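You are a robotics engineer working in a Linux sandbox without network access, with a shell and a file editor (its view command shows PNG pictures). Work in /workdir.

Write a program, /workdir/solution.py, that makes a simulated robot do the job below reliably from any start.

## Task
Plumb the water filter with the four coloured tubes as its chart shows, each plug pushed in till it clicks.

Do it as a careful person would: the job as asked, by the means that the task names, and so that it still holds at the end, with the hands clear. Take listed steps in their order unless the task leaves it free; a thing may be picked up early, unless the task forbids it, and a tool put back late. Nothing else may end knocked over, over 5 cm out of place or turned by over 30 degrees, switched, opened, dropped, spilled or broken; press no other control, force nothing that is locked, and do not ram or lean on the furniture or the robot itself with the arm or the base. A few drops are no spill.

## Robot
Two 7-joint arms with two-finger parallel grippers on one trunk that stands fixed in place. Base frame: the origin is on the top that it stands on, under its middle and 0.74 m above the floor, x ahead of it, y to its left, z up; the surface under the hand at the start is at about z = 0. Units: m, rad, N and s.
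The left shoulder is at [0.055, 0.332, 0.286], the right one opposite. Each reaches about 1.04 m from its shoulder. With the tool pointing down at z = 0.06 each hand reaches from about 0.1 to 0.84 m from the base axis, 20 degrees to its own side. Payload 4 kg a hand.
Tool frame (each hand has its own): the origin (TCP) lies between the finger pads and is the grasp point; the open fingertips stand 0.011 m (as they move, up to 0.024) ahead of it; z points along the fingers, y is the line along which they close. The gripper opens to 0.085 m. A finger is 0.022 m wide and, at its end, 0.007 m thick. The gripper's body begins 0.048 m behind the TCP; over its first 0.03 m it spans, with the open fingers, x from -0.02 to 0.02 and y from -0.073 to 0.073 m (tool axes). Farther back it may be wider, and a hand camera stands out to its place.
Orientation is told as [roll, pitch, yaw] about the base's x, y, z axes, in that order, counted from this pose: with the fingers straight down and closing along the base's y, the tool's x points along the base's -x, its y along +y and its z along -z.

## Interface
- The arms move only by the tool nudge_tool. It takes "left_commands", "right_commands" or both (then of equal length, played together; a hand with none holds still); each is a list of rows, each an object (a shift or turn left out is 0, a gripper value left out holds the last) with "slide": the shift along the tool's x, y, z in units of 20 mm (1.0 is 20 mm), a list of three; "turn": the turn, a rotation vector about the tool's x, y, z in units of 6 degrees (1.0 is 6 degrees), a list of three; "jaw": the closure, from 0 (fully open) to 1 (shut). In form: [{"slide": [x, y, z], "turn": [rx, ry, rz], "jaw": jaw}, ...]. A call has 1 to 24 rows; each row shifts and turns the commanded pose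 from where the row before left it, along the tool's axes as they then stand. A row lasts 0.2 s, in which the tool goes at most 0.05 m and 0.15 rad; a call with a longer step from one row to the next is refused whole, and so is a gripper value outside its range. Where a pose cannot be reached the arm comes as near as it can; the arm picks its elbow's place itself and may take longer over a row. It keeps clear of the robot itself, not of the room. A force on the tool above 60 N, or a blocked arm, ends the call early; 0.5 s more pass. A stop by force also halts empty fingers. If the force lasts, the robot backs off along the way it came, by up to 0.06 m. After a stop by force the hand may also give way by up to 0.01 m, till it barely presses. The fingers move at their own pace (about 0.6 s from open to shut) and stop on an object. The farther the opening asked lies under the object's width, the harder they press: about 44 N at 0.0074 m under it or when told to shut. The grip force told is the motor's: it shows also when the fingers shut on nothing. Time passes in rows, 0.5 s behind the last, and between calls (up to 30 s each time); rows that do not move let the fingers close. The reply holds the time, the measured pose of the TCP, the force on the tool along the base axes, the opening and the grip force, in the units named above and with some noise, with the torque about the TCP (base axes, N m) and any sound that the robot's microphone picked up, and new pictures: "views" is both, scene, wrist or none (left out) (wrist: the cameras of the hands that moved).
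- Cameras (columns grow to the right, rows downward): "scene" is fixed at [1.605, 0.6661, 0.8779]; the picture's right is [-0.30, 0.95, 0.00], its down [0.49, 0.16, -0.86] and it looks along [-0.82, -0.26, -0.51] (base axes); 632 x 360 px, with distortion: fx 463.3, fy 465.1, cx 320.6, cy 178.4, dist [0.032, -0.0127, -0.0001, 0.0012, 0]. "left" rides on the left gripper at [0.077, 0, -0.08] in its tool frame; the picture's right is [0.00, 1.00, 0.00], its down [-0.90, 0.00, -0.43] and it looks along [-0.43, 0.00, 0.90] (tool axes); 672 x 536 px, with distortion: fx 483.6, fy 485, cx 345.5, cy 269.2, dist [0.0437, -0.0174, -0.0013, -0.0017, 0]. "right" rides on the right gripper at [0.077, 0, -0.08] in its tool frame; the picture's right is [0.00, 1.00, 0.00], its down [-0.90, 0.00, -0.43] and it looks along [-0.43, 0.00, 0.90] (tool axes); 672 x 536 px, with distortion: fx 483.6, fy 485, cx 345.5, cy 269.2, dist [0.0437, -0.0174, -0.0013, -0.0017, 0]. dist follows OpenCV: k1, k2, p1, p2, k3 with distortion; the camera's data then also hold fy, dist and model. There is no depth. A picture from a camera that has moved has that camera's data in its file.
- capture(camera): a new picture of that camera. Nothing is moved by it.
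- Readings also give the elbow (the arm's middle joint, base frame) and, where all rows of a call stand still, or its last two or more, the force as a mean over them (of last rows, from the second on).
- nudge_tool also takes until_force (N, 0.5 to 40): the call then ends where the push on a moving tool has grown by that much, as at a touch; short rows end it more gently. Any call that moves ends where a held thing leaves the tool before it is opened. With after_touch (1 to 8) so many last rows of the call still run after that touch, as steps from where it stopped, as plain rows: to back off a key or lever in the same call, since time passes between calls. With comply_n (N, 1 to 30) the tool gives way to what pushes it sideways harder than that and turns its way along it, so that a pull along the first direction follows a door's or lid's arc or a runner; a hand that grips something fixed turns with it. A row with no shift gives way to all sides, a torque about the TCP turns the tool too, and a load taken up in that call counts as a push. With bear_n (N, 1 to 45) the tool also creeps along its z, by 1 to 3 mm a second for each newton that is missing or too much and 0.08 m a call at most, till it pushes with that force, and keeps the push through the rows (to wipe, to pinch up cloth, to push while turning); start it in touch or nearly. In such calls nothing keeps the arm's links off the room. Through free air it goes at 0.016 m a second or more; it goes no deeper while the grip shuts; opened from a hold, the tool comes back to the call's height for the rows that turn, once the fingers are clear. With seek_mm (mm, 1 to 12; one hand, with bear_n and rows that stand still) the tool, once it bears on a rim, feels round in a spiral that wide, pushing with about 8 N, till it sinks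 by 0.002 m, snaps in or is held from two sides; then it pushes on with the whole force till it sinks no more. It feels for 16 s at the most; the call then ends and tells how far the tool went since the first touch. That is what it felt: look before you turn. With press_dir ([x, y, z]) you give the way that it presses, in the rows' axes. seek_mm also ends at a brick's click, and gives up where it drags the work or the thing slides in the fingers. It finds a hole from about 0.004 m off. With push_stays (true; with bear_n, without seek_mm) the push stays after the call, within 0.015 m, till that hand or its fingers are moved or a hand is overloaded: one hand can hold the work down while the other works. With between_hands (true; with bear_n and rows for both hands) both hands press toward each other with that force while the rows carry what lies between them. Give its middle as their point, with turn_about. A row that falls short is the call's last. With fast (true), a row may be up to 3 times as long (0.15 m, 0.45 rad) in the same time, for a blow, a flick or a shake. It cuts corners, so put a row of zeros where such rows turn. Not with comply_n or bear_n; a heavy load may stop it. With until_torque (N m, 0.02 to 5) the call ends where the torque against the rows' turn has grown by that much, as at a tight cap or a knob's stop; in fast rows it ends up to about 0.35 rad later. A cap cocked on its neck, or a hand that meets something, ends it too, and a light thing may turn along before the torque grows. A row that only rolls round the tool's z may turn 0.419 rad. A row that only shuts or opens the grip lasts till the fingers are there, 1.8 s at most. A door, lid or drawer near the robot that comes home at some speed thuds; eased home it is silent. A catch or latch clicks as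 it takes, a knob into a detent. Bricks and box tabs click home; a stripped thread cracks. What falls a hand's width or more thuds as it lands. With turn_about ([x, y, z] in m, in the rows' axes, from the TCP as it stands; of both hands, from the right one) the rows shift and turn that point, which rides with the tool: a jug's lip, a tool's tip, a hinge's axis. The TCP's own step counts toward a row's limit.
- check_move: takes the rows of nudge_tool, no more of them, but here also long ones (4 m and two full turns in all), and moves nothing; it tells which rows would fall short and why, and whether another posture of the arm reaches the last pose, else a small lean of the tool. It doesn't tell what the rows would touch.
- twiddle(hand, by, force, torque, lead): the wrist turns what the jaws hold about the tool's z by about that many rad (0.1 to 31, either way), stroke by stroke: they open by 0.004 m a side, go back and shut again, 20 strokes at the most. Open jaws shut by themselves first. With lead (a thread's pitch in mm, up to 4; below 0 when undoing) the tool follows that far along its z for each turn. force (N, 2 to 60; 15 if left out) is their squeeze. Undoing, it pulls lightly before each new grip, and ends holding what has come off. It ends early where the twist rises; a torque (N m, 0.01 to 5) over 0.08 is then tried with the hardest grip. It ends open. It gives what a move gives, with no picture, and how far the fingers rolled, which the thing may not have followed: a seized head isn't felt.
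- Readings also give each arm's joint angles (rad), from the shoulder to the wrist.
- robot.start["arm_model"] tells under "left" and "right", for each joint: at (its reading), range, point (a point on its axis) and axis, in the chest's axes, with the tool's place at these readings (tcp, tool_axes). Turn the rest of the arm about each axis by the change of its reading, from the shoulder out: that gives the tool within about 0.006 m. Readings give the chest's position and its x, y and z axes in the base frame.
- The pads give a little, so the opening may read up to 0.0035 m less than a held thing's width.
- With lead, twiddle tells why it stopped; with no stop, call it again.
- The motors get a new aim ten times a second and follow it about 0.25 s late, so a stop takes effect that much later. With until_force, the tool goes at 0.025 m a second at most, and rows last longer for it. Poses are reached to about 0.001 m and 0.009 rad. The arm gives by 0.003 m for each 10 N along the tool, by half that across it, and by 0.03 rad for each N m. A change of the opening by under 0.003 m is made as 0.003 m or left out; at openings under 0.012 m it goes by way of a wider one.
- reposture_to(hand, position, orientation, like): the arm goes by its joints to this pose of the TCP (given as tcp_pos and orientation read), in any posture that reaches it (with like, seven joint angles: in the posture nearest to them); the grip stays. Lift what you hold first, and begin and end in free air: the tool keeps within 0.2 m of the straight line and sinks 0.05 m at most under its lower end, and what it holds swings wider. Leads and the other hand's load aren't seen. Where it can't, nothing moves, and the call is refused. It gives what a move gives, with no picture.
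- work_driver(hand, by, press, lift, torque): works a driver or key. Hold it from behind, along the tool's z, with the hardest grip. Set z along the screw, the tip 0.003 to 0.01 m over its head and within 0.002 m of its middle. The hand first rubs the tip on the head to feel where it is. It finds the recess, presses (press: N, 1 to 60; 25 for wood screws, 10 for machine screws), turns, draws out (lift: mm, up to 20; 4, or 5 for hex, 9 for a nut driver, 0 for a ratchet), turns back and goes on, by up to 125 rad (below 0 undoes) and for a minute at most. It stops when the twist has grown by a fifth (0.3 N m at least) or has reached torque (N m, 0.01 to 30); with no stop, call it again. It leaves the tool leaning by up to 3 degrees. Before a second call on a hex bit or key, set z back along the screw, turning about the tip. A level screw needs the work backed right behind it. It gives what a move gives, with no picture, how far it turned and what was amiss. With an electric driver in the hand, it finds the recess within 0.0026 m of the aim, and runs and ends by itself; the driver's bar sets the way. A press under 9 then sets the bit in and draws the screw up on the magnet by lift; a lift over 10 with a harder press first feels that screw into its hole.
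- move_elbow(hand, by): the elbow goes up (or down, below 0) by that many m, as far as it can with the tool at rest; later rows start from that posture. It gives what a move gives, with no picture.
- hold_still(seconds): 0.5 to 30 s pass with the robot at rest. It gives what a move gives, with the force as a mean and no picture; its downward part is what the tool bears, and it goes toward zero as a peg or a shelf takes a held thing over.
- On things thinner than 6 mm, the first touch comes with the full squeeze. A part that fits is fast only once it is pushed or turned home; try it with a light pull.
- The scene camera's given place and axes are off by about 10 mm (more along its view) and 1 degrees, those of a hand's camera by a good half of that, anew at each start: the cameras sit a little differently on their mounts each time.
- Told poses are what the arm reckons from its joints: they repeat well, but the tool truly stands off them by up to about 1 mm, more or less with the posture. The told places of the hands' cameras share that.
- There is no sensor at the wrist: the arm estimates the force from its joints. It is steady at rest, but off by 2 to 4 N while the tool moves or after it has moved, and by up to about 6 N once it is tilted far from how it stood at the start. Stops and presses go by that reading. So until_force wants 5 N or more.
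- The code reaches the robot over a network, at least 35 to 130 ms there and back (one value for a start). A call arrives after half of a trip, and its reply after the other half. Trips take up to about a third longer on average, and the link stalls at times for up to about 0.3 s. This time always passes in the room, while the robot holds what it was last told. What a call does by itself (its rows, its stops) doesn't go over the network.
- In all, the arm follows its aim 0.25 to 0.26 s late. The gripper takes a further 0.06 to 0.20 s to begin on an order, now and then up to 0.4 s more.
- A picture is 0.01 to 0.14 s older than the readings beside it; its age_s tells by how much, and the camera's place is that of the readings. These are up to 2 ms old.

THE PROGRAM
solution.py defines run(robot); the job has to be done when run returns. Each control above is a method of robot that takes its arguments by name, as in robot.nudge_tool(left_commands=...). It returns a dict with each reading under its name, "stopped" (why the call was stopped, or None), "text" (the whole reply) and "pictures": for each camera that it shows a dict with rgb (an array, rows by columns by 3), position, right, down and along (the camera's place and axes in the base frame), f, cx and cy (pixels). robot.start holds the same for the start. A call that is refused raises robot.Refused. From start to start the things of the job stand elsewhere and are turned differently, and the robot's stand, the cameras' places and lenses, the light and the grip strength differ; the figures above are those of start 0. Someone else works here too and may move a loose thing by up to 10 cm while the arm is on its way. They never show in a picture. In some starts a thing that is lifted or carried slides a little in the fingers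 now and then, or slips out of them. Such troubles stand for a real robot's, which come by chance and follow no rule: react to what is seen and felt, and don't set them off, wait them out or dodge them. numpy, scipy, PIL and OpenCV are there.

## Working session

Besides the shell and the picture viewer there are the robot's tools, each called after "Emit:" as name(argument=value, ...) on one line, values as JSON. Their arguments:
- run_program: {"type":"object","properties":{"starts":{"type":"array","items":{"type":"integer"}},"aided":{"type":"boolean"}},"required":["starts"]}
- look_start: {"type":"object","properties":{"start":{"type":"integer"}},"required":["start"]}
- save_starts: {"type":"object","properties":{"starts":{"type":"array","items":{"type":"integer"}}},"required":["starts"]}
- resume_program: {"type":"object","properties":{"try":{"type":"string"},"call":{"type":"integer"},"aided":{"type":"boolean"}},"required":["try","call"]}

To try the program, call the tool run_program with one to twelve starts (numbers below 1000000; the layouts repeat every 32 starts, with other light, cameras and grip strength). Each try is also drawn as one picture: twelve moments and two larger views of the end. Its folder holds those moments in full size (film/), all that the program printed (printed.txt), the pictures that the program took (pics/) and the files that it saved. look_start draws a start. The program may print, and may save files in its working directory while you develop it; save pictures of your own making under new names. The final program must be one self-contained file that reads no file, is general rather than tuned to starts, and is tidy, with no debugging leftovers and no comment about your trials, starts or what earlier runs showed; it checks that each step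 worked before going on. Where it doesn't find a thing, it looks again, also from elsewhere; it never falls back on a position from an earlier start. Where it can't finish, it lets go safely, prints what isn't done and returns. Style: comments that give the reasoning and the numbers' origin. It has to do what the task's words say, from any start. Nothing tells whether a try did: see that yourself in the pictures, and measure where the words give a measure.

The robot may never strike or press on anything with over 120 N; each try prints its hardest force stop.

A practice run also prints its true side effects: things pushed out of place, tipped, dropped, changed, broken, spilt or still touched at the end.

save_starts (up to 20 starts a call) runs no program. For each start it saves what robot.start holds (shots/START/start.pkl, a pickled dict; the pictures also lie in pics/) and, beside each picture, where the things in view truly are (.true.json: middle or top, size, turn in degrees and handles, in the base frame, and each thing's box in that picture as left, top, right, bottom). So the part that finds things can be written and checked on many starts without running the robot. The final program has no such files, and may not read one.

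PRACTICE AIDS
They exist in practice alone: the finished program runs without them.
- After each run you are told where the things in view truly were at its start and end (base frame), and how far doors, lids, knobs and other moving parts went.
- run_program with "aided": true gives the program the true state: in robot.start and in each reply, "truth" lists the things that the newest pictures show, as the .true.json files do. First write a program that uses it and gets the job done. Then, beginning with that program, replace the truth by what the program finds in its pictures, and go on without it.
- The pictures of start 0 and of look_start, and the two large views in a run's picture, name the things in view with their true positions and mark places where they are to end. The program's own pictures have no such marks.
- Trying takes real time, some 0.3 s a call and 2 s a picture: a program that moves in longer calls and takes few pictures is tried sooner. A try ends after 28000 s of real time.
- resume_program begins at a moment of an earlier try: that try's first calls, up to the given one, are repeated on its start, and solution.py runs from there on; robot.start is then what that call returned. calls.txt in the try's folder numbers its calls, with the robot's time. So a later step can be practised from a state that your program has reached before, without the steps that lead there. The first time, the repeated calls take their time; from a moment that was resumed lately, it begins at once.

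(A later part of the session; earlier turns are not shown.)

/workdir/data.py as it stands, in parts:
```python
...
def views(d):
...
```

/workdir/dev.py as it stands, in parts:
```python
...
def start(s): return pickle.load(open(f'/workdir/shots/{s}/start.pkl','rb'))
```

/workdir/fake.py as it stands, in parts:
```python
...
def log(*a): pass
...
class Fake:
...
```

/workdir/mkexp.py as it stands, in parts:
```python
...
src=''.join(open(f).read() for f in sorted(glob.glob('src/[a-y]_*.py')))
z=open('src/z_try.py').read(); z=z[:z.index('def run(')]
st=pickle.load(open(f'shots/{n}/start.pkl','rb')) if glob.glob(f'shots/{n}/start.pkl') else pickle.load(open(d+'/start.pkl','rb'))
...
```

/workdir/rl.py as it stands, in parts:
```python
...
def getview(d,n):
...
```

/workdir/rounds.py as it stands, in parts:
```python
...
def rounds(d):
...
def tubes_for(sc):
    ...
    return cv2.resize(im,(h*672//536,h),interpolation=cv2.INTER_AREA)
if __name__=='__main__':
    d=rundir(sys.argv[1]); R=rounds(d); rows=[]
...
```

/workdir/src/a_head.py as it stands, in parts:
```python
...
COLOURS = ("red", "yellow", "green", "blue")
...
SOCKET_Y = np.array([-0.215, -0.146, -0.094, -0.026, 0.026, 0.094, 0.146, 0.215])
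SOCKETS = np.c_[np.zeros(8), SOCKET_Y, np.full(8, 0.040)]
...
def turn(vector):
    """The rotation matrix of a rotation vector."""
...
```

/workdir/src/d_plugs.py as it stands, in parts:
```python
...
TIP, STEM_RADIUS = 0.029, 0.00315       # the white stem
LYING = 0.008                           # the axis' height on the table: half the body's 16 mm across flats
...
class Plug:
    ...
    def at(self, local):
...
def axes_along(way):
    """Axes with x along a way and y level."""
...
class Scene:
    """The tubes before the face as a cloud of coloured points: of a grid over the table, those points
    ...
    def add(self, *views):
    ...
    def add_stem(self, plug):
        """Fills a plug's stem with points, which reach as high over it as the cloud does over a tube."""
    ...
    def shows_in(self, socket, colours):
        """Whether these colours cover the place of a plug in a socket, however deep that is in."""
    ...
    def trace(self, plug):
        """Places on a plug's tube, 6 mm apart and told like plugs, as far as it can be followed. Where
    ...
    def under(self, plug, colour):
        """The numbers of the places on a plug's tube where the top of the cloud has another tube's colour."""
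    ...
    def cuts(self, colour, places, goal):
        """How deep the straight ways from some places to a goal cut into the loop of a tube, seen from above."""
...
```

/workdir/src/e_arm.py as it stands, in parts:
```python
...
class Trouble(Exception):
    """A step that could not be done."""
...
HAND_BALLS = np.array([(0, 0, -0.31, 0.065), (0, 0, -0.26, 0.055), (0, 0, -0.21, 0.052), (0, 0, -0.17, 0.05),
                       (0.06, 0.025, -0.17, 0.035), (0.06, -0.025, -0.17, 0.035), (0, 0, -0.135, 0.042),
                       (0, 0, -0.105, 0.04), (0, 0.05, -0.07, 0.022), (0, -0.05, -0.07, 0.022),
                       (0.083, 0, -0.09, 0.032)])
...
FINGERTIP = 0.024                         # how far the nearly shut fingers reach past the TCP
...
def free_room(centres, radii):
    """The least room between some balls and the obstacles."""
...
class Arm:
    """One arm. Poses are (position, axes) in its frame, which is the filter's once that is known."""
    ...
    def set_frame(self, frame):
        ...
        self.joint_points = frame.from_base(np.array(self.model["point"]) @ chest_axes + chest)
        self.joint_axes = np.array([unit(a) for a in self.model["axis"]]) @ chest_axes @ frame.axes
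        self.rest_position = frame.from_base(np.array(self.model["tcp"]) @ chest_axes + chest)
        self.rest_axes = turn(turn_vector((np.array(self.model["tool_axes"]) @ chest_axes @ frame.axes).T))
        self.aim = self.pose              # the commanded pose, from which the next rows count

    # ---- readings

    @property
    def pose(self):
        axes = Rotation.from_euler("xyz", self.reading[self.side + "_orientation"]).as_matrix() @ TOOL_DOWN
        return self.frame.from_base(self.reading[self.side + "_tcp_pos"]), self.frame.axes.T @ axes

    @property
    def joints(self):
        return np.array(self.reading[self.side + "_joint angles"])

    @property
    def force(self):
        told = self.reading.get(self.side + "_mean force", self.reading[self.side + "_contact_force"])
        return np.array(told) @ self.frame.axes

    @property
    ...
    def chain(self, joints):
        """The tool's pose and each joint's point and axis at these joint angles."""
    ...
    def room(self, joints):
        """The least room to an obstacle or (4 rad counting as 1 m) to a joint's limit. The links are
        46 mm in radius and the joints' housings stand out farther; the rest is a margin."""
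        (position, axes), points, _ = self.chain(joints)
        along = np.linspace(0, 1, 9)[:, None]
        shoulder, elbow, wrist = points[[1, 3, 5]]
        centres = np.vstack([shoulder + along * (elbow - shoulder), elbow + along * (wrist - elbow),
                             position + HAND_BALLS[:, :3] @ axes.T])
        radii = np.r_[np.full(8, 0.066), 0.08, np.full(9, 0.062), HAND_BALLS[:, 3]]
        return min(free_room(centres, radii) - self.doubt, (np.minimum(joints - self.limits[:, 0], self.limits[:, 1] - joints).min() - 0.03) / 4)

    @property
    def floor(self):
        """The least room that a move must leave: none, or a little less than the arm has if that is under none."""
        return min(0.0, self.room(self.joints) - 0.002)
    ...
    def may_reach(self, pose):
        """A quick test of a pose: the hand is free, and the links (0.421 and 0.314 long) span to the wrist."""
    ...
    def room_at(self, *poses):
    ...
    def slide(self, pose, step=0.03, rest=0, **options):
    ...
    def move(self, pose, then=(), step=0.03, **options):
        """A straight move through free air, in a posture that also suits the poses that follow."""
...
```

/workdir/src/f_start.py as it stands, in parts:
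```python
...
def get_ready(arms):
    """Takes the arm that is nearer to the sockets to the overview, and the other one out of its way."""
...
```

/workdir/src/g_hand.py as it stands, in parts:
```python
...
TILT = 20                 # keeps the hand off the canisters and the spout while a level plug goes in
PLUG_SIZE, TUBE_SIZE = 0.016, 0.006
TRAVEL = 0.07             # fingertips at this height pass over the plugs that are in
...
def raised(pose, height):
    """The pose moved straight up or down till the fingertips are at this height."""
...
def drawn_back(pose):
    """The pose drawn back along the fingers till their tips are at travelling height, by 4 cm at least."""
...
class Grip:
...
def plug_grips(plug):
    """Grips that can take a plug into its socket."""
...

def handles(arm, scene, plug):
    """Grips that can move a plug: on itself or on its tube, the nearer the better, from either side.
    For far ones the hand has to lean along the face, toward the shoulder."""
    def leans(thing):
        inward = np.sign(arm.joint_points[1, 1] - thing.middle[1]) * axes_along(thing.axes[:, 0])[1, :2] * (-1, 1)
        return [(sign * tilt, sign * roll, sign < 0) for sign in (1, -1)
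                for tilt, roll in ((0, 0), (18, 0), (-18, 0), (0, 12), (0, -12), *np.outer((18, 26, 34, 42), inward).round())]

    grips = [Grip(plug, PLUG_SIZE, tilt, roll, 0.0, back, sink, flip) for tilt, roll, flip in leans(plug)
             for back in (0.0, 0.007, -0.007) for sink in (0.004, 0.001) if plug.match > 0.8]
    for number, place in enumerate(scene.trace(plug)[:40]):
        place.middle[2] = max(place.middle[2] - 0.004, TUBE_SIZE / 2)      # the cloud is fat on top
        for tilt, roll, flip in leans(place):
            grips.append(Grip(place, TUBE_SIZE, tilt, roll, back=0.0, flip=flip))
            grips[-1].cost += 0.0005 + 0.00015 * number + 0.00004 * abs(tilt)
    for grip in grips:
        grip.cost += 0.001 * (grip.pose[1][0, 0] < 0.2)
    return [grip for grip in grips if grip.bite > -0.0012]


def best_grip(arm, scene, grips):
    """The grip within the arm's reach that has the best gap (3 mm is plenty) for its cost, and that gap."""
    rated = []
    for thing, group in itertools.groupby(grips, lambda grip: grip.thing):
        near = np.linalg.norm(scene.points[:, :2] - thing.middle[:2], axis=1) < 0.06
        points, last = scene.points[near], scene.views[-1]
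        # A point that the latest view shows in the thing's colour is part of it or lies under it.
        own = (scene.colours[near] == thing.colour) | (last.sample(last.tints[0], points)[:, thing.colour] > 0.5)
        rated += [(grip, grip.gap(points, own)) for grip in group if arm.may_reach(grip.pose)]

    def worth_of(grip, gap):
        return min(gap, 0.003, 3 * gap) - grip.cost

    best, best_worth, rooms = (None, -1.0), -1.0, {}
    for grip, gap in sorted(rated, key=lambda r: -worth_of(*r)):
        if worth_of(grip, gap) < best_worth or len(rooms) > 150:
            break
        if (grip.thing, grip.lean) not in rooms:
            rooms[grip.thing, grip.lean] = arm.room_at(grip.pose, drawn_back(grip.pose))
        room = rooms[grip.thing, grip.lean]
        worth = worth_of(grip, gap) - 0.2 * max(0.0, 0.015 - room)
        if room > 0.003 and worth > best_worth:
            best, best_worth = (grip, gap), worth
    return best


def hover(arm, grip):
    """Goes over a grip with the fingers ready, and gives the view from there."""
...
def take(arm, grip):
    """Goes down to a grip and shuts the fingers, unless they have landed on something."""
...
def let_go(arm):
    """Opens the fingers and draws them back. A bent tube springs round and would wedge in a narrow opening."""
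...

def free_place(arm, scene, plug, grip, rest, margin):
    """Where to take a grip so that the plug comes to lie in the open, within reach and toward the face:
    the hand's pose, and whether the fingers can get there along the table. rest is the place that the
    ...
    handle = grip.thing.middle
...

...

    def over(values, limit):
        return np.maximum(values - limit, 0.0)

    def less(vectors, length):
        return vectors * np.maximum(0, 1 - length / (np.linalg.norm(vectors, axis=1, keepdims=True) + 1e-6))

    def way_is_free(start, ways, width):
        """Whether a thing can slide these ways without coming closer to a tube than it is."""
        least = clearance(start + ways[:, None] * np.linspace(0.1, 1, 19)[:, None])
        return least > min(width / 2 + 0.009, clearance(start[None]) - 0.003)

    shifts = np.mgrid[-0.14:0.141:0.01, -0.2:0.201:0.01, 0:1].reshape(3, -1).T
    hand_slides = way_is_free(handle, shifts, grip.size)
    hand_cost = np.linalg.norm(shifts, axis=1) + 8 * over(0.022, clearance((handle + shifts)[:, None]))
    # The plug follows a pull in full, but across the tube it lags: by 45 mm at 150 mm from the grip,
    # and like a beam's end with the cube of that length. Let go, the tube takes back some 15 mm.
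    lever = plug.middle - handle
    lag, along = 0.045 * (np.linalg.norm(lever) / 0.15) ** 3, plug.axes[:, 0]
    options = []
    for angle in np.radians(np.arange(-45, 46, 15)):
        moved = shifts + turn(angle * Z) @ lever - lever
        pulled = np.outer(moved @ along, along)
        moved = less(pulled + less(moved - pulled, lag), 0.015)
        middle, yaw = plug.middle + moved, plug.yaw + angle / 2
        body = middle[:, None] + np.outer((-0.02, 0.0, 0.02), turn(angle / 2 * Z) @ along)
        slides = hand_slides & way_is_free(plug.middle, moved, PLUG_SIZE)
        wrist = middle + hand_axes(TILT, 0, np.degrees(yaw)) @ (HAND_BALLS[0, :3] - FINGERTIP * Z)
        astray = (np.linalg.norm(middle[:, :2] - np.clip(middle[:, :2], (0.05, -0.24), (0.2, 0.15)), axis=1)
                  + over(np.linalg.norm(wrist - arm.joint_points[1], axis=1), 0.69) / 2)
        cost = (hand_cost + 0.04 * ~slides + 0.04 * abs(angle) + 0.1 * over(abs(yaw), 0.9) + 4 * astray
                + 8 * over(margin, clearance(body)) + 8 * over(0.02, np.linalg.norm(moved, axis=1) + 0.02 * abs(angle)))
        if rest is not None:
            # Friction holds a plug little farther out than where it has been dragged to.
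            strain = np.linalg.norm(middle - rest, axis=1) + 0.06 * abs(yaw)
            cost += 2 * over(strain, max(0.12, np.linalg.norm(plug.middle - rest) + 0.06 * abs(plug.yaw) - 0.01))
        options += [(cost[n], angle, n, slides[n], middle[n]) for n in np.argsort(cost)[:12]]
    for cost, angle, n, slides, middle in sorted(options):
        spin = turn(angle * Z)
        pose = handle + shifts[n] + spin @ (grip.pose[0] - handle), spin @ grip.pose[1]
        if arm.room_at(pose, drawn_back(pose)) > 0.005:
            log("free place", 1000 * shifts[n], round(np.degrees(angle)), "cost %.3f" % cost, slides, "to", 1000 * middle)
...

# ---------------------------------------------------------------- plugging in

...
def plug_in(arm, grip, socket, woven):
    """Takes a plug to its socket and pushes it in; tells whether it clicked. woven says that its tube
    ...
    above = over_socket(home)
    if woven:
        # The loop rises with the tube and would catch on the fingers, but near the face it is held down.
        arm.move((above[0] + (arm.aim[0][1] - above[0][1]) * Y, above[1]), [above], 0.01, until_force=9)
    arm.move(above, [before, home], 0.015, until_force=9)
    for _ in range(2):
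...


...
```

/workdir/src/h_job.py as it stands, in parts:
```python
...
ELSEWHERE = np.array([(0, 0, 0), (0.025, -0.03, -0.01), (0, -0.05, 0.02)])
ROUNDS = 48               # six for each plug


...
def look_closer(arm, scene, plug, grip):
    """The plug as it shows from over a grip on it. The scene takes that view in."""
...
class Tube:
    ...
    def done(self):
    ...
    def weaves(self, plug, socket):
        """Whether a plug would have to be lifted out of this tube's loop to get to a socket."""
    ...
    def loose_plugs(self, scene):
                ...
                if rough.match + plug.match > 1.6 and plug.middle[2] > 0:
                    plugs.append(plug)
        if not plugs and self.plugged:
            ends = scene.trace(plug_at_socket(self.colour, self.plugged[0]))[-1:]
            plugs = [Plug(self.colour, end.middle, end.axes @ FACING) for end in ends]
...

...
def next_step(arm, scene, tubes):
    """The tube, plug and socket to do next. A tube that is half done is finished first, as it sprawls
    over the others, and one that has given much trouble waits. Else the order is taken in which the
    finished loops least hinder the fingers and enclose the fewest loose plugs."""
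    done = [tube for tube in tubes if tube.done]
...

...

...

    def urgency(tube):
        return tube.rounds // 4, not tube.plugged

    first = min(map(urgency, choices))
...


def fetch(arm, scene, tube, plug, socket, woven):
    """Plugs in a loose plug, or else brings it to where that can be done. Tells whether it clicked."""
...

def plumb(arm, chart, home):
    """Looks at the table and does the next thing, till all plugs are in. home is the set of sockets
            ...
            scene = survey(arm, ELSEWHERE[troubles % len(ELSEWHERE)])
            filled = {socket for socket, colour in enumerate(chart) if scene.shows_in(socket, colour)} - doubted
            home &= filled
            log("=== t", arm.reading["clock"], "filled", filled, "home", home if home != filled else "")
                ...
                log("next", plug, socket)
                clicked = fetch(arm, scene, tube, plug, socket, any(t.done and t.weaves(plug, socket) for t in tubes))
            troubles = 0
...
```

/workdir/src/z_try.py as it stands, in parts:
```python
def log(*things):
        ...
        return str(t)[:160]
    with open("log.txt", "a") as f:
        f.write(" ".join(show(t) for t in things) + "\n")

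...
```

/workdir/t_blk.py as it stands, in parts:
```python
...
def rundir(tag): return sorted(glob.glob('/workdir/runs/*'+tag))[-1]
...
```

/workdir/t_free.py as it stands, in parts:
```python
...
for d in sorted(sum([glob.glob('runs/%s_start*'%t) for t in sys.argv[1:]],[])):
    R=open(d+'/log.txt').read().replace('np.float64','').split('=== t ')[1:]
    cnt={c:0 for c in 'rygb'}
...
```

```bash
cd /workdir && python - <<'E'
def sub(f,a,b,n=1):
    s=open('src/'+f).read(); assert s.count(a)>=1,(f,a); open('src/'+f,'w').write(s.replace(a,b,n))
# ---- arm: the bulges beside the elbow
sub('e_arm.py','''        """The least room to an obstacle or (4 rad counting as 1 m) to a joint's limit. The links are
        46 mm in radius and the joints' housings stand out farther; the rest is a margin."""
        (position, axes), points, _ = self.chain(joints)
        along = np.linspace(0, 1, 9)[:, None]
        shoulder, elbow, wrist = points[[1, 3, 5]]
        centres = np.vstack([shoulder + along * (elbow - shoulder), elbow + along * (wrist - elbow),
                             position + HAND_BALLS[:, :3] @ axes.T])
        radii = np.r_[np.full(8, 0.066), 0.08, np.full(9, 0.062), HAND_BALLS[:, 3]]
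        return min(free_room(centres, radii) - self.doubt, (np.minimum(joints - self.limits[:, 0], self.limits[:, 1] - joints).min() - 0.03) / 4)
''','''        """The least room to an obstacle or (4 rad counting as 1 m) to a joint's limit. The links are
        46 mm in radius; toward the elbow they bulge to 88 mm, each to its own side of that joint.
        The rest is a margin."""
        (position, axes), points, hinges = self.chain(joints)
        along = np.linspace(0, 1, 9)[:, None]
        shoulder, elbow, wrist = points[[1, 3, 5]]
        upper, lower = along * (shoulder - elbow), along * (wrist - elbow)
        centres = np.vstack([elbow + upper, elbow + lower, elbow + 0.36 * upper + 0.05 * hinges[3],
                             elbow + 0.36 * lower - 0.05 * hinges[3], position + HAND_BALLS[:, :3] @ axes.T])
        radii = np.r_[np.repeat((0.066, 0.062, 0.057, 0.057), len(along)), HAND_BALLS[:, 3]]
        to_limit = np.minimum(joints - self.limits[:, 0], self.limits[:, 1] - joints).min()
        return min(free_room(centres, radii) - self.doubt, (to_limit - 0.03) / 4)
''')
# ---- handles, stems
sub('g_hand.py','''def handles(arm, scene, plug):
    """Grips that can move a plug: on itself or on its tube, the nearer the better, from either side.
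    For far ones the hand has to lean along the face, toward the shoulder."""''','''def handles(arm, scene, plug, skip):
    """Grips that can move a plug: on itself or on its tube, the nearer the better, from either side.
    For far ones the hand has to lean along the face, toward the shoulder. skip rules out the plug
    and so many places behind it."""''')
sub('g_hand.py','''for sink in (0.004, 0.001) if plug.match > 0.8]
    for number, place in enumerate(scene.trace(plug)[:40]):''','''for sink in (0.004, 0.001) if plug.match > 0.8 and not skip]
    for number, place in enumerate(scene.trace(plug)[skip:skip + 40]):''')
sub('g_hand.py','''        rated += [(grip, grip.gap(points, own)) for grip in group if arm.may_reach(grip.pose)]
''','''        stems = scene.stems[np.linalg.norm(scene.stems - thing.middle, axis=1) < 0.06]
        points, own = np.vstack([points, stems]), np.r_[own, np.ones(len(stems), bool)]
        rated += [(grip, grip.gap(points, own)) for grip in group if arm.may_reach(grip.pose)]
''')
s=open('src/g_hand.py').read()
a=s.index('def free_place'); b=s.index('# ---------------------------------------------------------------- plugging in')
s=s[:a]+'''def over(values, limit):
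    return np.maximum(values - limit, 0.0)


def shortened(vectors, length):
    return vectors * over(1, length / (np.linalg.norm(vectors, axis=1, keepdims=True) + 1e-6))


def free_place(arm, scene, plug, grip, drawback, tries):
    """Where to take a grip so that the plug comes to lie in the open, within reach and toward the face:
    the hand's pose, and whether the fingers can get there along the table. Costs are in metres of way;
    drawback gives the tube's own for places and yaws of the plug. The more tries have been in vain,
    the farther the plug has to go."""
    handle = grip.thing.middle
    riding = cKDTree([p[:2] for p in (plug.at(TIP * X), plug.middle, *(place.middle for place in scene.trace(plug)[:22]))])
    stays = (scene.colours != plug.colour) | (riding.query(scene.points[:, :2])[0] > 0.018)
    others = cKDTree(np.vstack([np.unique(scene.points[stays, :2], axis=0), (9.0, 9.0)]))

    def clearance(points):
        return np.minimum(others.query(points[..., :2])[0], points[..., 0] + 0.02).min(axis=-1)

    def way_is_free(start, ways, width):
        """Whether a thing can slide these ways without coming closer to a tube than it is."""
        least = clearance(start + ways[:, None] * np.linspace(0.1, 1, 19)[:, None])
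        return least > min(width / 2 + 0.009, clearance(start[None]) - 0.003)

    shifts = np.mgrid[-0.14:0.141:0.01, -0.2:0.201:0.01, 0:1].reshape(3, -1).T
    hand_slides = way_is_free(handle, shifts, grip.size)
    hand_cost = np.linalg.norm(shifts, axis=1) + 8 * over(0.022, clearance((handle + shifts)[:, None]))
    # The plug follows a pull in full, but across the tube it lags: by 45 mm at 150 mm from the grip,
    # and like a beam's end with the cube of that length. Let go, the tube takes back some 15 mm and
    # most of the hand's turn; but the plug turns by 3 rad for each metre that it goes sideways.
    lever = plug.middle - handle
    lag, (along, left) = 0.045 * (np.linalg.norm(lever) / 0.15) ** 3, axes_along(plug.axes[:, 0] * (1, 1, 0)).T[:2]
    options = []
    for angle in np.radians(np.arange(-45, 46, 15)):
        moved = shifts + turn(angle * Z) @ lever - lever
        pulled = np.outer(moved @ along, along)
        moved = shortened(pulled + shortened(moved - pulled, lag), 0.015)
        middle, yaw = plug.middle + moved, plug.yaw + angle / 3 + 3 * moved @ left
        back = np.outer(np.cos(yaw), X) + np.outer(np.sin(yaw), Y)
        body = middle[:, None] + back[:, None] * np.array([[-0.02], [0.0], [0.02]])
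        slides = hand_slides & way_is_free(plug.middle, moved, PLUG_SIZE)
        wrist = middle + (FINGERTIP - HAND_BALLS[0, 2]) * (np.sin(np.radians(TILT)) * back + np.cos(np.radians(TILT)) * Z)
        # Beyond 1.5 rad of yaw the last joint may be at its limit.
        astray = (np.linalg.norm(middle[:, :2] - np.clip(middle[:, :2], (0.05, -0.24), (0.2, 0.15)), axis=1)
                  + over(np.linalg.norm(wrist - arm.joint_points[1], axis=1), 0.69) + 0.1 * over(np.abs(yaw), 1.5))
        cost = (hand_cost + 0.04 * ~slides + 0.04 * abs(angle) + 0.1 * over(np.abs(yaw), 0.9) + 4 * astray + drawback(middle, yaw)
                + 8 * over(0.03 + 0.002 * tries, clearance(body)) + 8 * over(0.02 + 0.015 * tries, np.linalg.norm(moved, axis=1)))
        options += [(cost[n], angle, n, slides[n], middle[n]) for n in np.argsort(cost)[:12]]
    for cost, angle, n, slides, middle in sorted(options):
        spin = turn(angle * Z)
        pose = handle + shifts[n] + spin @ (grip.pose[0] - handle), spin @ grip.pose[1]
        if arm.room_at(pose, drawn_back(pose)) > 0.005:
            log("free place", 1000 * shifts[n], round(np.degrees(angle)), "cost %.3f" % cost, slides, "to", 1000 * middle)
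            return pose, slides
    raise Trouble("no free place for the plug")


def free_plug(arm, scene, plug, skip, drawback, tries):
    """Brings a plug that the fingers cannot get at into the open."""
    grip, gap = best_grip(arm, scene, handles(arm, scene, plug, skip))
    if grip is not None:
        scene.add(hover(arm, grip))
        grip, gap = best_grip(arm, scene, handles(arm, scene, plug, skip))
    if grip is None or gap < -0.004:
        raise Trouble("no room for the fingers on the tube")
    log("handle", grip.thing, grip.size, grip.lean, "sink %.1f gap %.1f" % (1000 * grip.sink, 1000 * gap))
    (place, axes), along_table = free_place(arm, scene, plug, grip, drawback, tries)
    take(arm, grip)
    place += arm.aim[0] - grip.pose[0]    # the fingers may have stopped a little short
    for pose in arm.aim, (place, axes):
        arm.move((pose[0] + 0.003 * Z, pose[1]) if along_table else raised(pose, TRAVEL - 0.01), step=0.01, until_force=9)
    arm.slide((place + 0.001 * Z, axes), 0.005, until_force=6)
    let_go(arm)


'''+s[b:]
open('src/g_hand.py','w').write(s)
sub('g_hand.py','''    if woven:
        # The loop rises with the tube and would catch on the fingers, but near the face it is held down.
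        arm.move((above[0] + (arm.aim[0][1] - above[0][1]) * Y, above[1]), [above], 0.01, until_force=9)
''','''    corner = above[0] + (arm.aim[0][1] - above[0][1]) * Y, above[1]
    if woven and arm.room_at(corner) > 0.01:
        # The loop rises with the tube and would catch on the fingers, but near the face it is held down.
        arm.move(corner, [above], 0.01, until_force=9)
''')
# ---- job
sub('h_job.py','''    @property
    def rest(self):
        """Where the loose plug would lie without friction, if the other is in: a tube springs back to a U 0.08 wide."""
        for socket in self.plugged:
            return np.array([0.03, SOCKET_Y[socket] + 0.08 * np.sign(self.centre[1] - SOCKET_Y[socket]), LYING])
        return None
''','''    def strain(self, middle, yaw):
        """How far the loose plug is from where it would lie without friction, if the other is in:
        a tube springs back to a U 0.08 wide."""
        rests = [(0.03, y + 0.08 * np.sign(self.centre[1] - y), LYING) for y in SOCKET_Y[self.plugged]]
        return sum(np.linalg.norm(middle - rest, axis=-1) + 0.06 * np.abs(yaw) for rest in rests)

    def crosses(self, other):
        """Whether the chart has the two tubes run over each other."""
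        return other is not self and self.sockets[0] < other.sockets[1] and other.sockets[0] < self.sockets[1]
''')
sub('h_job.py','''                    plugs.append(plug)
''','''                    plugs.append(plug)
                    scene.add_stem(plug)
''')
sub('h_job.py','''    over the others, and one that has given much trouble waits. Else the order is taken in which the
    finished loops least hinder the fingers and enclose the fewest loose plugs."""''','''    over the others, and one that has given much trouble waits. Next comes one that is to cross no
    other, before their loops lie in its way. Else the order is taken in which the finished loops
    least hinder the fingers and enclose the fewest loose plugs."""''')
sub('h_job.py','''        return tube.rounds // 4, not tube.plugged
''','''        return tube.rounds // PATIENCE, not tube.plugged, any(tube.crosses(other) for other in tubes)
''')
sub('h_job.py','''ROUNDS = 48               # six for each plug
''','''PATIENCE = 6              # rounds on one plug before another tube has its turn
ROUNDS = 8 * 10           # ten for each plug
''')
s=open('src/h_job.py').read()
a=s.index('def fetch'); b=s.index('def plumb')
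s=s[:a]+'''def fetch(arm, scene, tubes, tube, plug, socket):
    """Plugs in a loose plug, or else brings it to where that can be done. Tells whether it clicked."""
    above = {other: places for other in tubes if other.done and (places := scene.under(plug, other.colour))}
    # A tube that runs under a loop and is then carried over it gets linked with it like a chain. Two that
    # cross anyway have the slack for that; from under any other it is drawn out first, if that will go.
    traps = [other for other in above if tube.rounds < PATIENCE and not other.crosses(tube)
             and scene.cuts(other.colour, plug.middle[None], SOCKETS[socket]) > 0]
    if not traps and tube.setbacks < 2 and plug.match > 0:
        grip, gap = best_grip(arm, scene, plug_grips(plug))
        if grip is not None:
            plug = look_closer(arm, scene, plug, grip)
            grip, gap = best_grip(arm, scene, plug_grips(plug))
        # The cloud is a little fatter than the tubes, so when it takes long a tighter grip is worth a try.
        if grip is not None and gap > -0.0005 * min(tube.rounds, PATIENCE):
            woven = any(other.weaves(plug, socket) for other in above)
            log("grip", grip.lean, "sink %.1f gap %.1f" % (1000 * grip.sink, 1000 * gap), "woven" * int(woven))
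            return plug_in(arm, grip, socket, woven)
        log("FREE gap %.1f" % (1000 * gap))
    log(*["TRAP %s %s" % (COLOURS[t.colour], above[t]) for t in traps])

    def drawback(middles, yaws):
        # Friction holds a plug little farther out than where it has been dragged to.
        holds = max(0.12, tube.strain(plug.middle, plug.yaw) - 0.01)
        return (2 * over(tube.strain(middles, yaws), holds)
                + sum(8 * over(scene.cuts(other.colour, middles, SOCKETS[socket]), -0.025) for other in traps))

    tube.setbacks = 0
    free_plug(arm, scene, plug, max((above[other][0] + 4 for other in traps), default=0), drawback, tube.rounds % PATIENCE)
    return False


'''+s[b:]
open('src/h_job.py','w').write(s)
sub('h_job.py','''fetch(arm, scene, tube, plug, socket, any(t.done and t.weaves(plug, socket) for t in tubes))''','''fetch(arm, scene, tubes, tube, plug, socket)''')
sub('h_job.py','''            filled = {socket for socket, colour in enumerate(chart) if scene.shows_in(socket, colour)} - doubted
''','''            # A plug that has clicked may well be hidden under another tube.
            filled = {socket for socket, colour in enumerate(chart)
                      if scene.shows_in(socket, chart if socket in home else [colour])} - doubted
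''')
E
cat > t_dec.py <<'E'
# offline decisions on a saved round: python t_dec.py TAG t ...
from rounds import *
import fake
exec(open('src/z_try.py').read().split('def spy')[0].replace('''    with open("log.txt", "a") as f:\n        f.write(''','    (str(things[:1]).count("  loose") or not things) or print(('). replace(' + "\\n")','))'),fake.__dict__)
class Done(Exception): pass
def setup(tag,t):
    d=rundir(tag); _,ns,after=min(rounds(d),key=lambda r:abs(r[0]-float(t))); vs=[getview(d,n) for n in ns]
    r=Fake(int(tag.split('start')[-1])%32); r.st['text']=''; r.st['stopped']=None; r.frame=vs[0].frame
    arms=[Arm(r,x) for x in('left','right')]; [a.set_frame(r.frame) for a in arms]; arm=get_ready(arms); arm.doubt=0
    return d,arm,Scene(vs),[getview(d,n) for n in after]
def stop(*a): raise Done()
if __name__=='__main__':
  tag=None
  for t in sys.argv[1:]:
    if 'start' in t: tag=t; continue
    t,_,rr=t.partition(':')
    d,arm,sc,after=setup(tag,t); t0=time.time(); tubes=tubes_for(sc)
    for x in tubes: x.rounds=int(rr or 0)
    tube,plug,socket=next_step(arm,sc,tubes); print('==>',tag,t,P(plug),socket,'%.1f s'%(time.time()-t0))
    fake.look_closer=lambda a,s,p,g:p; fake.hover=lambda a,g:sc.views[-1]; fake.take=stop; fake.plug_in=stop
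    try: fetch(arm,sc,tubes,tube,plug,socket)
    except Done: pass
    except Trouble as e: print('TROUBLE',e)
    print('%.1f s'%(time.time()-t0))
E
python t_dec.py 022_start87 48 205 501 501:2 021_start65 49 022_start75 297 329:1 022_start78 395 021_start73 273 2>&1 | sed 's/np.float64//g' | cut -c1-150; cat t_arm2.py | head -40
```

```text
  rank <b 96.6 64.7 8.3 yaw -3.7 pitch -3.1 m1.00> 7 now 0.00 later 4.84 gap -2.2
==> 022_start87 48 <b 96.6 64.7 8.3 yaw -3.7 pitch -3.1 m1.00> 7 5.5 s
FREE gap -2.2
handle <b 128.6 63.0 4.9 yaw -1.5 pitch 4.1 m0.00> 0.006 (0, 0, False) sink 3.1 gap 3.4
free place [-60.0, -20.0, 0.0] 0 cost 0.063 True to [50.93, 49.82, 8.3]
6.2 s
  rank <b 165.1 -102.9 12.4 yaw 104.2 pitch 5.5 m0.99> 6 now 2.50 later 3.10 gap 3.6
==> 022_start87 205 <b 165.1 -102.9 12.4 yaw 104.2 pitch 5.5 m0.99> 6 3.2 s
TRAP red [5, 6]
handle <b 129.2 156.5 9.1 yaw 131.7 pitch -13.6 m0.00> 0.006 (0, 0, True) sink 5.7 gap 3.9
TROUBLE no free place for the plug
4.2 s
  rank <g 189.8 99.3 10.5 yaw -150.1 pitch 1.0 m1.00> 2 now 0.34 later 0.00 gap -1000.0
==> 022_start87 501 <g 189.8 99.3 10.5 yaw -150.1 pitch 1.0 m1.00> 2 1.4 s
FREE gap -1000.0
handle <g 189.8 99.3 10.5 yaw -150.1 pitch 1.0 m1.00> 0.016 (-18, 0, True) sink 4.2 gap 3.4
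free place [-20.0, 60.0, 0.0] 45 cost 0.513 True to [174.55, 145.06, 10.52]
2.5 s
  rank <g 189.8 99.3 10.5 yaw -150.1 pitch 1.0 m1.00> 2 now 0.34 later 0.00 gap -1000.0
==> 022_start87 501 <g 189.8 99.3 10.5 yaw -150.1 pitch 1.0 m1.00> 2 1.4 s
FREE gap -1000.0
handle <g 189.8 99.3 10.5 yaw -150.1 pitch 1.0 m1.00> 0.016 (-18, 0, True) sink 4.2 gap 3.4
free place [-10.0, 70.0, 0.0] 45 cost 0.532 True to [181.93, 154.44, 10.52]
2.6 s
  rank <b 68.7 -39.4 6.6 yaw 18.6 pitch -1.4 m0.99> 7 now 0.00 later 2.84 gap -1.8
==> 021_start65 49 <b 68.7 -39.4 6.6 yaw 18.6 pitch -1.4 m0.99> 7 4.8 s
FREE gap -1.8
handle <b 115.8 -22.4 3.0 yaw 21.5 pitch 1.0 m0.00> 0.006 (0, 0, False) sink 1.8 gap 3.7
free place [-20.0, 20.0, 0.0] -15 cost 0.039 True to [55.19, -20.41, 6.61]
5.4 s
  rank <r 133.1 48.2 8.5 yaw 64.0 pitch 1.0 m0.86> 0 now 1.02 later 2.84 gap -1000.0
  rank <g 52.3 155.3 3.9 yaw -11.7 pitch 1.4 m0.96> 2 now 2.84 later 3.52 gap -10.9
==> 022_start75 297 <r 133.1 48.2 8.5 yaw 64.0 pitch 1.0 m0.86> 0 2.2 s
FREE gap -1000.0
handle <r 146.6 77.2 3.9 yaw 67.1 pitch 1.8 m0.00> 0.006 (0, 0, False) sink 2.6 gap 2.1
free place [-70.0, 10.0, 0.0] -45 cost 0.142 False to [61.2, 71.38, 8.53]
3.0 s
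  rank <r 191.7 46.7 6.2 yaw 91.5 pitch -4.1 m0.98> 0 now 1.00 later 2.84 gap -1000.0
  rank <g 52.2 155.5 4.1 yaw -12.3 pitch 0.2 m0.97> 2 now 2.84 later 1.88 gap -10.9
==> 022_start75 329 <r 191.7 46.7 6.2 yaw 91.5 pitch -4.1 m0.98> 0 2.3 s
FREE gap -1000.0
handle <r 191.7 46.7 6.2 yaw 91.5 pitch -4.1 m0.98> 0.016 (0, 0, False) sink 4.0 gap 3.8
free place [10.0, -60.0, 0.0] 0 cost 0.188 True to [199.19, 1.45, 6.18]
3.2 s
  rank <g 102.4 171.0 6.5 yaw 1.2 pitch -1.1 m1.00> 2 now 2.84 later 0.00 gap 0.0
==> 022_start78 395 <g 102.4 171.0 6.5 yaw 1.2 pitch -1.1 m1.00> 2 1.0 s
TRAP blue [9, 10]
handle <g 230.2 172.5 3.0 yaw 15.5 pitch 0.4 m0.00> 0.006 (0, 0, False) sink 1.9 gap 2.9
free place [0.0, -30.0, 0.0] 45 cost 0.101 False to [134.55, 92.81, 6.47]
1.6 s
  rank <r 89.2 28.6 6.7 yaw 7.5 pitch -1.6 m0.97> 0 now 2.00 later 2.84 gap -5.9
  rank <g 110.5 172.8 9.2 yaw -6.2 pitch -2.5 m1.00> 2 now 2.84 later 3.50 gap 1.6
==> 021_start73 273 <g 110.5 172.8 9.2 yaw -6.2 pitch -2.5 m1.00> 2 2.8 s
TRAP blue [7, 8]
handle <g 237.7 160.8 3.0 yaw 9.8 pitch 0.5 m0.00> 0.006 (-18, 0, False) sink -1.4 gap 3.1
free place [-70.0, -150.0, 0.0] 0 cost 0.231 False to [50.74, 63.68, 9.19]
3.8 s
from fake import *
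def log(*a): pass
import fake; fake.log=log
rng=np.random.default_rng(int(sys.argv[1]))
for n in map(int,sys.argv[2:]):
    r=Fake(n); r.st['text']=''; r.st['stopped']=None; t=time.time()
    arm=get_ready(r,r.frame); arm.doubt=0
    arm.move(CHART_VIEWS[0]); fails=[]; unreach=0
    empty=type('S',(),dict(points=np.zeros((0,3)),colours=np.zeros(0)))
    rooms=[round(arm.posture_for(p)[1],3) for p in SURVEY]
    for k in list(range(8))*5:
        st='survey'
        try:
            for pose in SURVEY if arm.aim[0][1] < -0.03 else SURVEY[::-1]:
                arm.move(pose)
                if 0 and any(pose is p for p in (SURVEY[0],SURVEY[-1])) and np.abs(arm.posture_for(pose)[0] - arm.joints).max() > 0.8: arm.change_posture(pose) or fails.append('nochange')
            pl=Plug(0,np.array([rng.uniform(.04,.21),rng.uniform(-.27,.25),.008]),turn(rng.uniform(-1.45,1.45)*Z)@FACING)
            g,_=best_grip(arm,empty,plug_grips(pl))
            if g is None: unreach+=1; continue
            st='hover'; over=drawn_back(g.pose); arm.move(over,[g.pose]); 
            st='down'; arm.move(over,[g.pose]); arm.slide(g.pose); 
            if arm.room(arm.joints)<0: fails.append('room')
            held=Held(pl,g.pose); roll=socket_roll(arm,held,k)
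            before, home = (held.pose_for(SOCKETS[k] + out * X, roll) for out in (STAND_OFF, -DEPTH))
            st='lift'; arm.move(drawn_back(arm.aim)); st='carry'; arm.move(over_socket(home), [before, home]); arm.move(before,[home]); arm.slide(home)
            if arm.room(arm.joints)<0: fails.append('room2')
            st='up'; arm.move(drawn_back(arm.aim))
        except Trouble as e:
            fails.append((st,str(e)[:12],k,(100*pl.middle[:2]).round().tolist(),round(np.degrees(pl.yaw)),arm.joints.round(1).tolist()))
    if fails: print(n,arm.side[0],min(rooms),'unreach',unreach,'rep',r.reposts,'min %.3f'%min(r.log[60:]),'t%.0f'%(time.time()-t),fails,flush=True)
```

```bash
cd /workdir && ls && wc -l src/*.py && cat build.sh
```

```text
ba0.pkl
ba0.py
ba0_old.pkl
ba1.py
brief.sh
build.sh
data.py
dev.py
e1.py
fake.py
free.pkl
kin.py
l0.txt
l1.txt
lib0.py
loc0.pkl
loc1.pkl
m1.py
m2.py
m3.py
mkexp.py
mont.py
pics
rl.py
rounds.py
runs
shots
solution.py
src
src_v1
start0
t36.py
t_a3.py
t_arm.py
t_arm2.py
t_b.py
t_blk.py
t_col.py
t_dec.py
t_edge.py
t_f.py
t_fin.py
t_free.py
t_free_pl.py
t_go.py
t_l.py
t_loc.py
t_mask.py
t_plug.py
t_r.py
t_r2.py
t_reg.py
t_scene.py
t_st.py
t_sym.py
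t_und.py
t_w.py
v
  118 src/a_head.py
   65 src/b_locate.py
   80 src/c_sockets.py
  271 src/d_plugs.py
  311 src/e_arm.py
  109 src/f_start.py
  383 src/g_hand.py
  234 src/h_job.py
   56 src/z_try.py
 1627 total
#!/bin/bash
cd /workdir; cat src/[a-y]_*.py ${1:+src/$1} > solution.py
```

```bash
cd /workdir && cat src/a_*.py src/b_*.py
```

```text
"""Plumb the water filter: find it, read its chart, and plug in the four tubes with one hand.

Nearly everything is reckoned in the filter's frame: the origin lies on the table under the middle
of the face with the sockets, x points out of that face, y along it to a viewer's right, z up.
Lengths are in metres. The sizes of the filter and the plugs were measured in hand-camera pictures.
"""
import contextlib
import functools
import itertools

import cv2
import numpy as np
from scipy.optimize import least_squares
from scipy.spatial import ConvexHull, cKDTree
from scipy.spatial.transform import Rotation

X, Y, Z = np.eye(3)
COLOURS = ("red", "yellow", "green", "blue")

# The filter: eight sockets in a row, each a dark disc round a hole, and above them the chart,
# which draws that row to a smaller scale as eight black dots with a coloured line under each.
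SOCKET_Y = np.array([-0.215, -0.146, -0.094, -0.026, 0.026, 0.094, 0.146, 0.215])
SOCKETS = np.c_[np.zeros(8), SOCKET_Y, np.full(8, 0.040)]
DISC_RADIUS = 0.011
CHART_X = -0.091
DOTS = np.c_[np.full(8, CHART_X), 0.813 * SOCKET_Y, np.full(8, 0.414)]
DOT_RADIUS = 0.0058


# ---------------------------------------------------------------- geometry and cameras

def turn(vector):
    """The rotation matrix of a rotation vector."""
    return cv2.Rodrigues(np.asarray(vector, float))[0]


def turn_vector(matrix):
    return Rotation.from_matrix(matrix).as_rotvec()


def unit(vector):
    return vector / np.linalg.norm(vector)


class Frame:
    """An upright frame that stands on the table, given by its place and yaw in the base frame."""

    def __init__(self, x=0.0, y=0.0, yaw=0.0):
        self.numbers = np.array([x, y, yaw])
        self.origin = np.array([x, y, 0.0])
        self.axes = turn(yaw * Z)

    def from_base(self, points):
        return (np.asarray(points) - self.origin) @ self.axes

    def to_base(self, points):
        return np.asarray(points) @ self.axes.T + self.origin


class View:
    """A picture and its camera in a frame. mount is how the camera truly sits, as a shift and a
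    rotation vector in the camera's own axes."""

    def __init__(self, picture, frame=Frame(), mount=np.zeros(6)):
        self.picture = picture
        self.rgb = picture["rgb"]
        told = Rotation.from_matrix(np.array([picture[k] for k in ("right", "down", "along")]).T).as_matrix()
        self.position = frame.from_base(picture["position"] + told @ mount[:3])
        self.axes = frame.axes.T @ told @ turn(mount[3:])
        self.focal = np.array([picture["f"], picture.get("fy", picture["f"])])
        self.centre = np.array([picture["cx"], picture["cy"]])
        self.dist = np.array(picture.get("dist", np.zeros(5)), float)
        self.blind = np.zeros(self.rgb.shape[:2], np.uint8)

    def project(self, points):
        """Pixels of points (any shape, x y z last); those behind or far beside the camera land outside."""
        local = (points - self.position) @ self.axes
        depth = np.maximum(local[..., 2], 1e-4)
        x, y = np.clip(local[..., 0] / depth, -1.5, 1.5), np.clip(local[..., 1] / depth, -1.5, 1.5)
        k1, k2, p1, p2, k3 = self.dist
        r2 = np.minimum(x * x + y * y, 2.0)
        gain = 1 + r2 * (k1 + r2 * (k2 + r2 * k3))
        u = x * gain + 2 * p1 * x * y + p2 * (r2 + 2 * x * x)
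        v = y * gain + p1 * (r2 + 2 * y * y) + 2 * p2 * x * y
        return np.stack([u, v], -1) * self.focal + self.centre

    def ray(self, pixel):
        flat = cv2.undistortPoints(((np.asarray(pixel, float) - self.centre) / self.focal).reshape(1, 1, 2),
                                   np.eye(3), self.dist).ravel()
        return self.axes @ np.r_[flat, 1.0]

    def sample(self, image, points):
        """What an image of the picture's size holds where these points appear; NaN beside it."""
        return read_pixels(image, self.project(points))

    def cover(self, corners):
        """Marks the part of the picture that a solid hides."""
        cv2.fillConvexPoly(self.blind, cv2.convexHull(self.project(corners).astype(np.int32)), 1)

    def tints(self):
        return tint_maps(self)


def read_pixels(image, pixels):
    """Bilinear look-up at pixels of any shape."""
    flat = pixels.reshape(-1, 2).astype(np.float32)
    count, row = len(flat), 1024          # remap takes no side over 32767, so fold the list into rows
    flat = np.pad(flat, ((0, row - count % row), (0, 0))).reshape(-1, row, 2)
    values = cv2.remap(image, flat, None, cv2.INTER_LINEAR, borderValue=(np.nan,) * 4)
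    return values.reshape((-1,) + image.shape[2:])[:count].reshape(pixels.shape[:-1] + image.shape[2:])


def log_colour(rgb, blur):
    """Log RGB: light and colour cast then only add a constant. The 10 keeps dark noise down."""
    return np.log(cv2.GaussianBlur(rgb.astype(np.float32), (0, 0), blur) + 10)


# ---------------------------------------------------------------- finding the filter roughly

# Coloured patches as (middle, ways to white next to it, log colour against that white, weight).
LABELS = [((-0.017, y, 0.152), [(0, 0, 0.055), (0, 0, -0.045)], colour, 2.0) for y, colour in
          ((-0.12, (-1.0, -1.0, -1.0)), (0.0, (-0.12, -0.5, -1.2)), (0.12, (-1.0, -0.25, -0.25)))]
SWATCHES = [((CHART_X, -0.177, z), [(0, -0.026, 0)], colour, 1.0) for z, colour in
            ((0.323, (-0.2, -1.6, -1.6)), (0.299, (0.0, -0.15, -1.8)),
             (0.275, (-1.6, -0.4, -1.1)), (0.251, (-1.6, -0.85, 0.0)))]
SPOTS = ([(s, [(0, 0.02, 0), (0, -0.02, 0), (0, 0, 0.017)], (-1.0, -1.0, -1.0), 0.7) for s in SOCKETS]
         + [(d, [(0, 0.014, 0), (0, -0.014, 0)], (-1.0, -1.0, -1.0), 0.4) for d in DOTS])


def patch_score(view, image, poses, patches):
    """How well the patches show at each pose (x, y, z, yaw) of the filter. A hidden patch only
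    fails to add its share, so an arm in front of the filter does no harm."""
    cos, sin = np.cos(poses[:, 3]), np.sin(poses[:, 3])

    def colour_at(p):
        placed = poses[:, :3] + np.c_[cos * p[0] - sin * p[1], sin * p[0] + cos * p[1], np.full(len(poses), p[2])]
        return view.sample(image, placed)

    shade_counts_half = np.eye(3) - 0.5 / 3
    total = 0
    for middle, ways, colour, weight in patches:
        expected = shade_counts_half @ colour
        inner = colour_at(middle)
        shares = []
        for way in ways:
            seen = np.nan_to_num(inner - colour_at(np.add(middle, way))) @ shade_counts_half
            size = np.linalg.norm(seen, axis=1) + 1e-6
            strength = np.tanh(2.5 * size / np.linalg.norm(expected))
            shares.append(strength * np.clip((seen @ unit(expected) / size - 0.6) / 0.35, 0, 1))
        total = total + weight * np.min(shares, axis=0)
    facing = (view.position[0] - poses[:, 0]) * cos + (view.position[1] - poses[:, 1]) * sin > 0.05
    return total * facing


def refine_place(view, image, pose):
    """A shrinking random search round a pose of the filter; gives the best pose and its score."""
    random = np.random.default_rng(0)
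    for spread, count in ((1.0, 5000), (0.4, 1500), (0.15, 500)):
        trials = np.vstack([pose, pose + spread * random.normal(size=(count, 4)) * (0.015, 0.015, 0.012, 0.1)])
        scores = patch_score(view, image, trials, LABELS + SWATCHES + SPOTS)
        pose = trials[scores.argmax()]
    return pose, scores.max()


def locate_filter(picture):
    """The filter's frame to a few centimetres, or None. A grid over everything within reach is tried
    on the big labels, then its best places are refined on all marks. The height is left free by
    3 cm, since a camera's axes may be a degree off. Half of the marks' weight must show."""
    view = View(picture)
    grid = np.stack(np.meshgrid(np.arange(0.1, 1.0, 0.02), np.arange(-0.9, 0.9, 0.02), (-0.025, 0, 0.025),
                                np.radians(np.arange(0, 360, 8))), -1).reshape(-1, 4)
    scores = patch_score(view, log_colour(view.rgb, 1.5), grid, LABELS)
    image = log_colour(view.rgb, 0.7)
    found = []
    for _ in range(25):
        pose = grid[scores.argmax()]
        scores[np.abs((grid - pose) / (0.035, 0.035, 0.03, 0.2)).max(axis=1) < 1] = 0
        found.append(refine_place(view, image, pose))
    pose, score = max(found, key=lambda f: f[1])
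    return Frame(*pose[[0, 1, 3]]) if score > 9.5 else None
```

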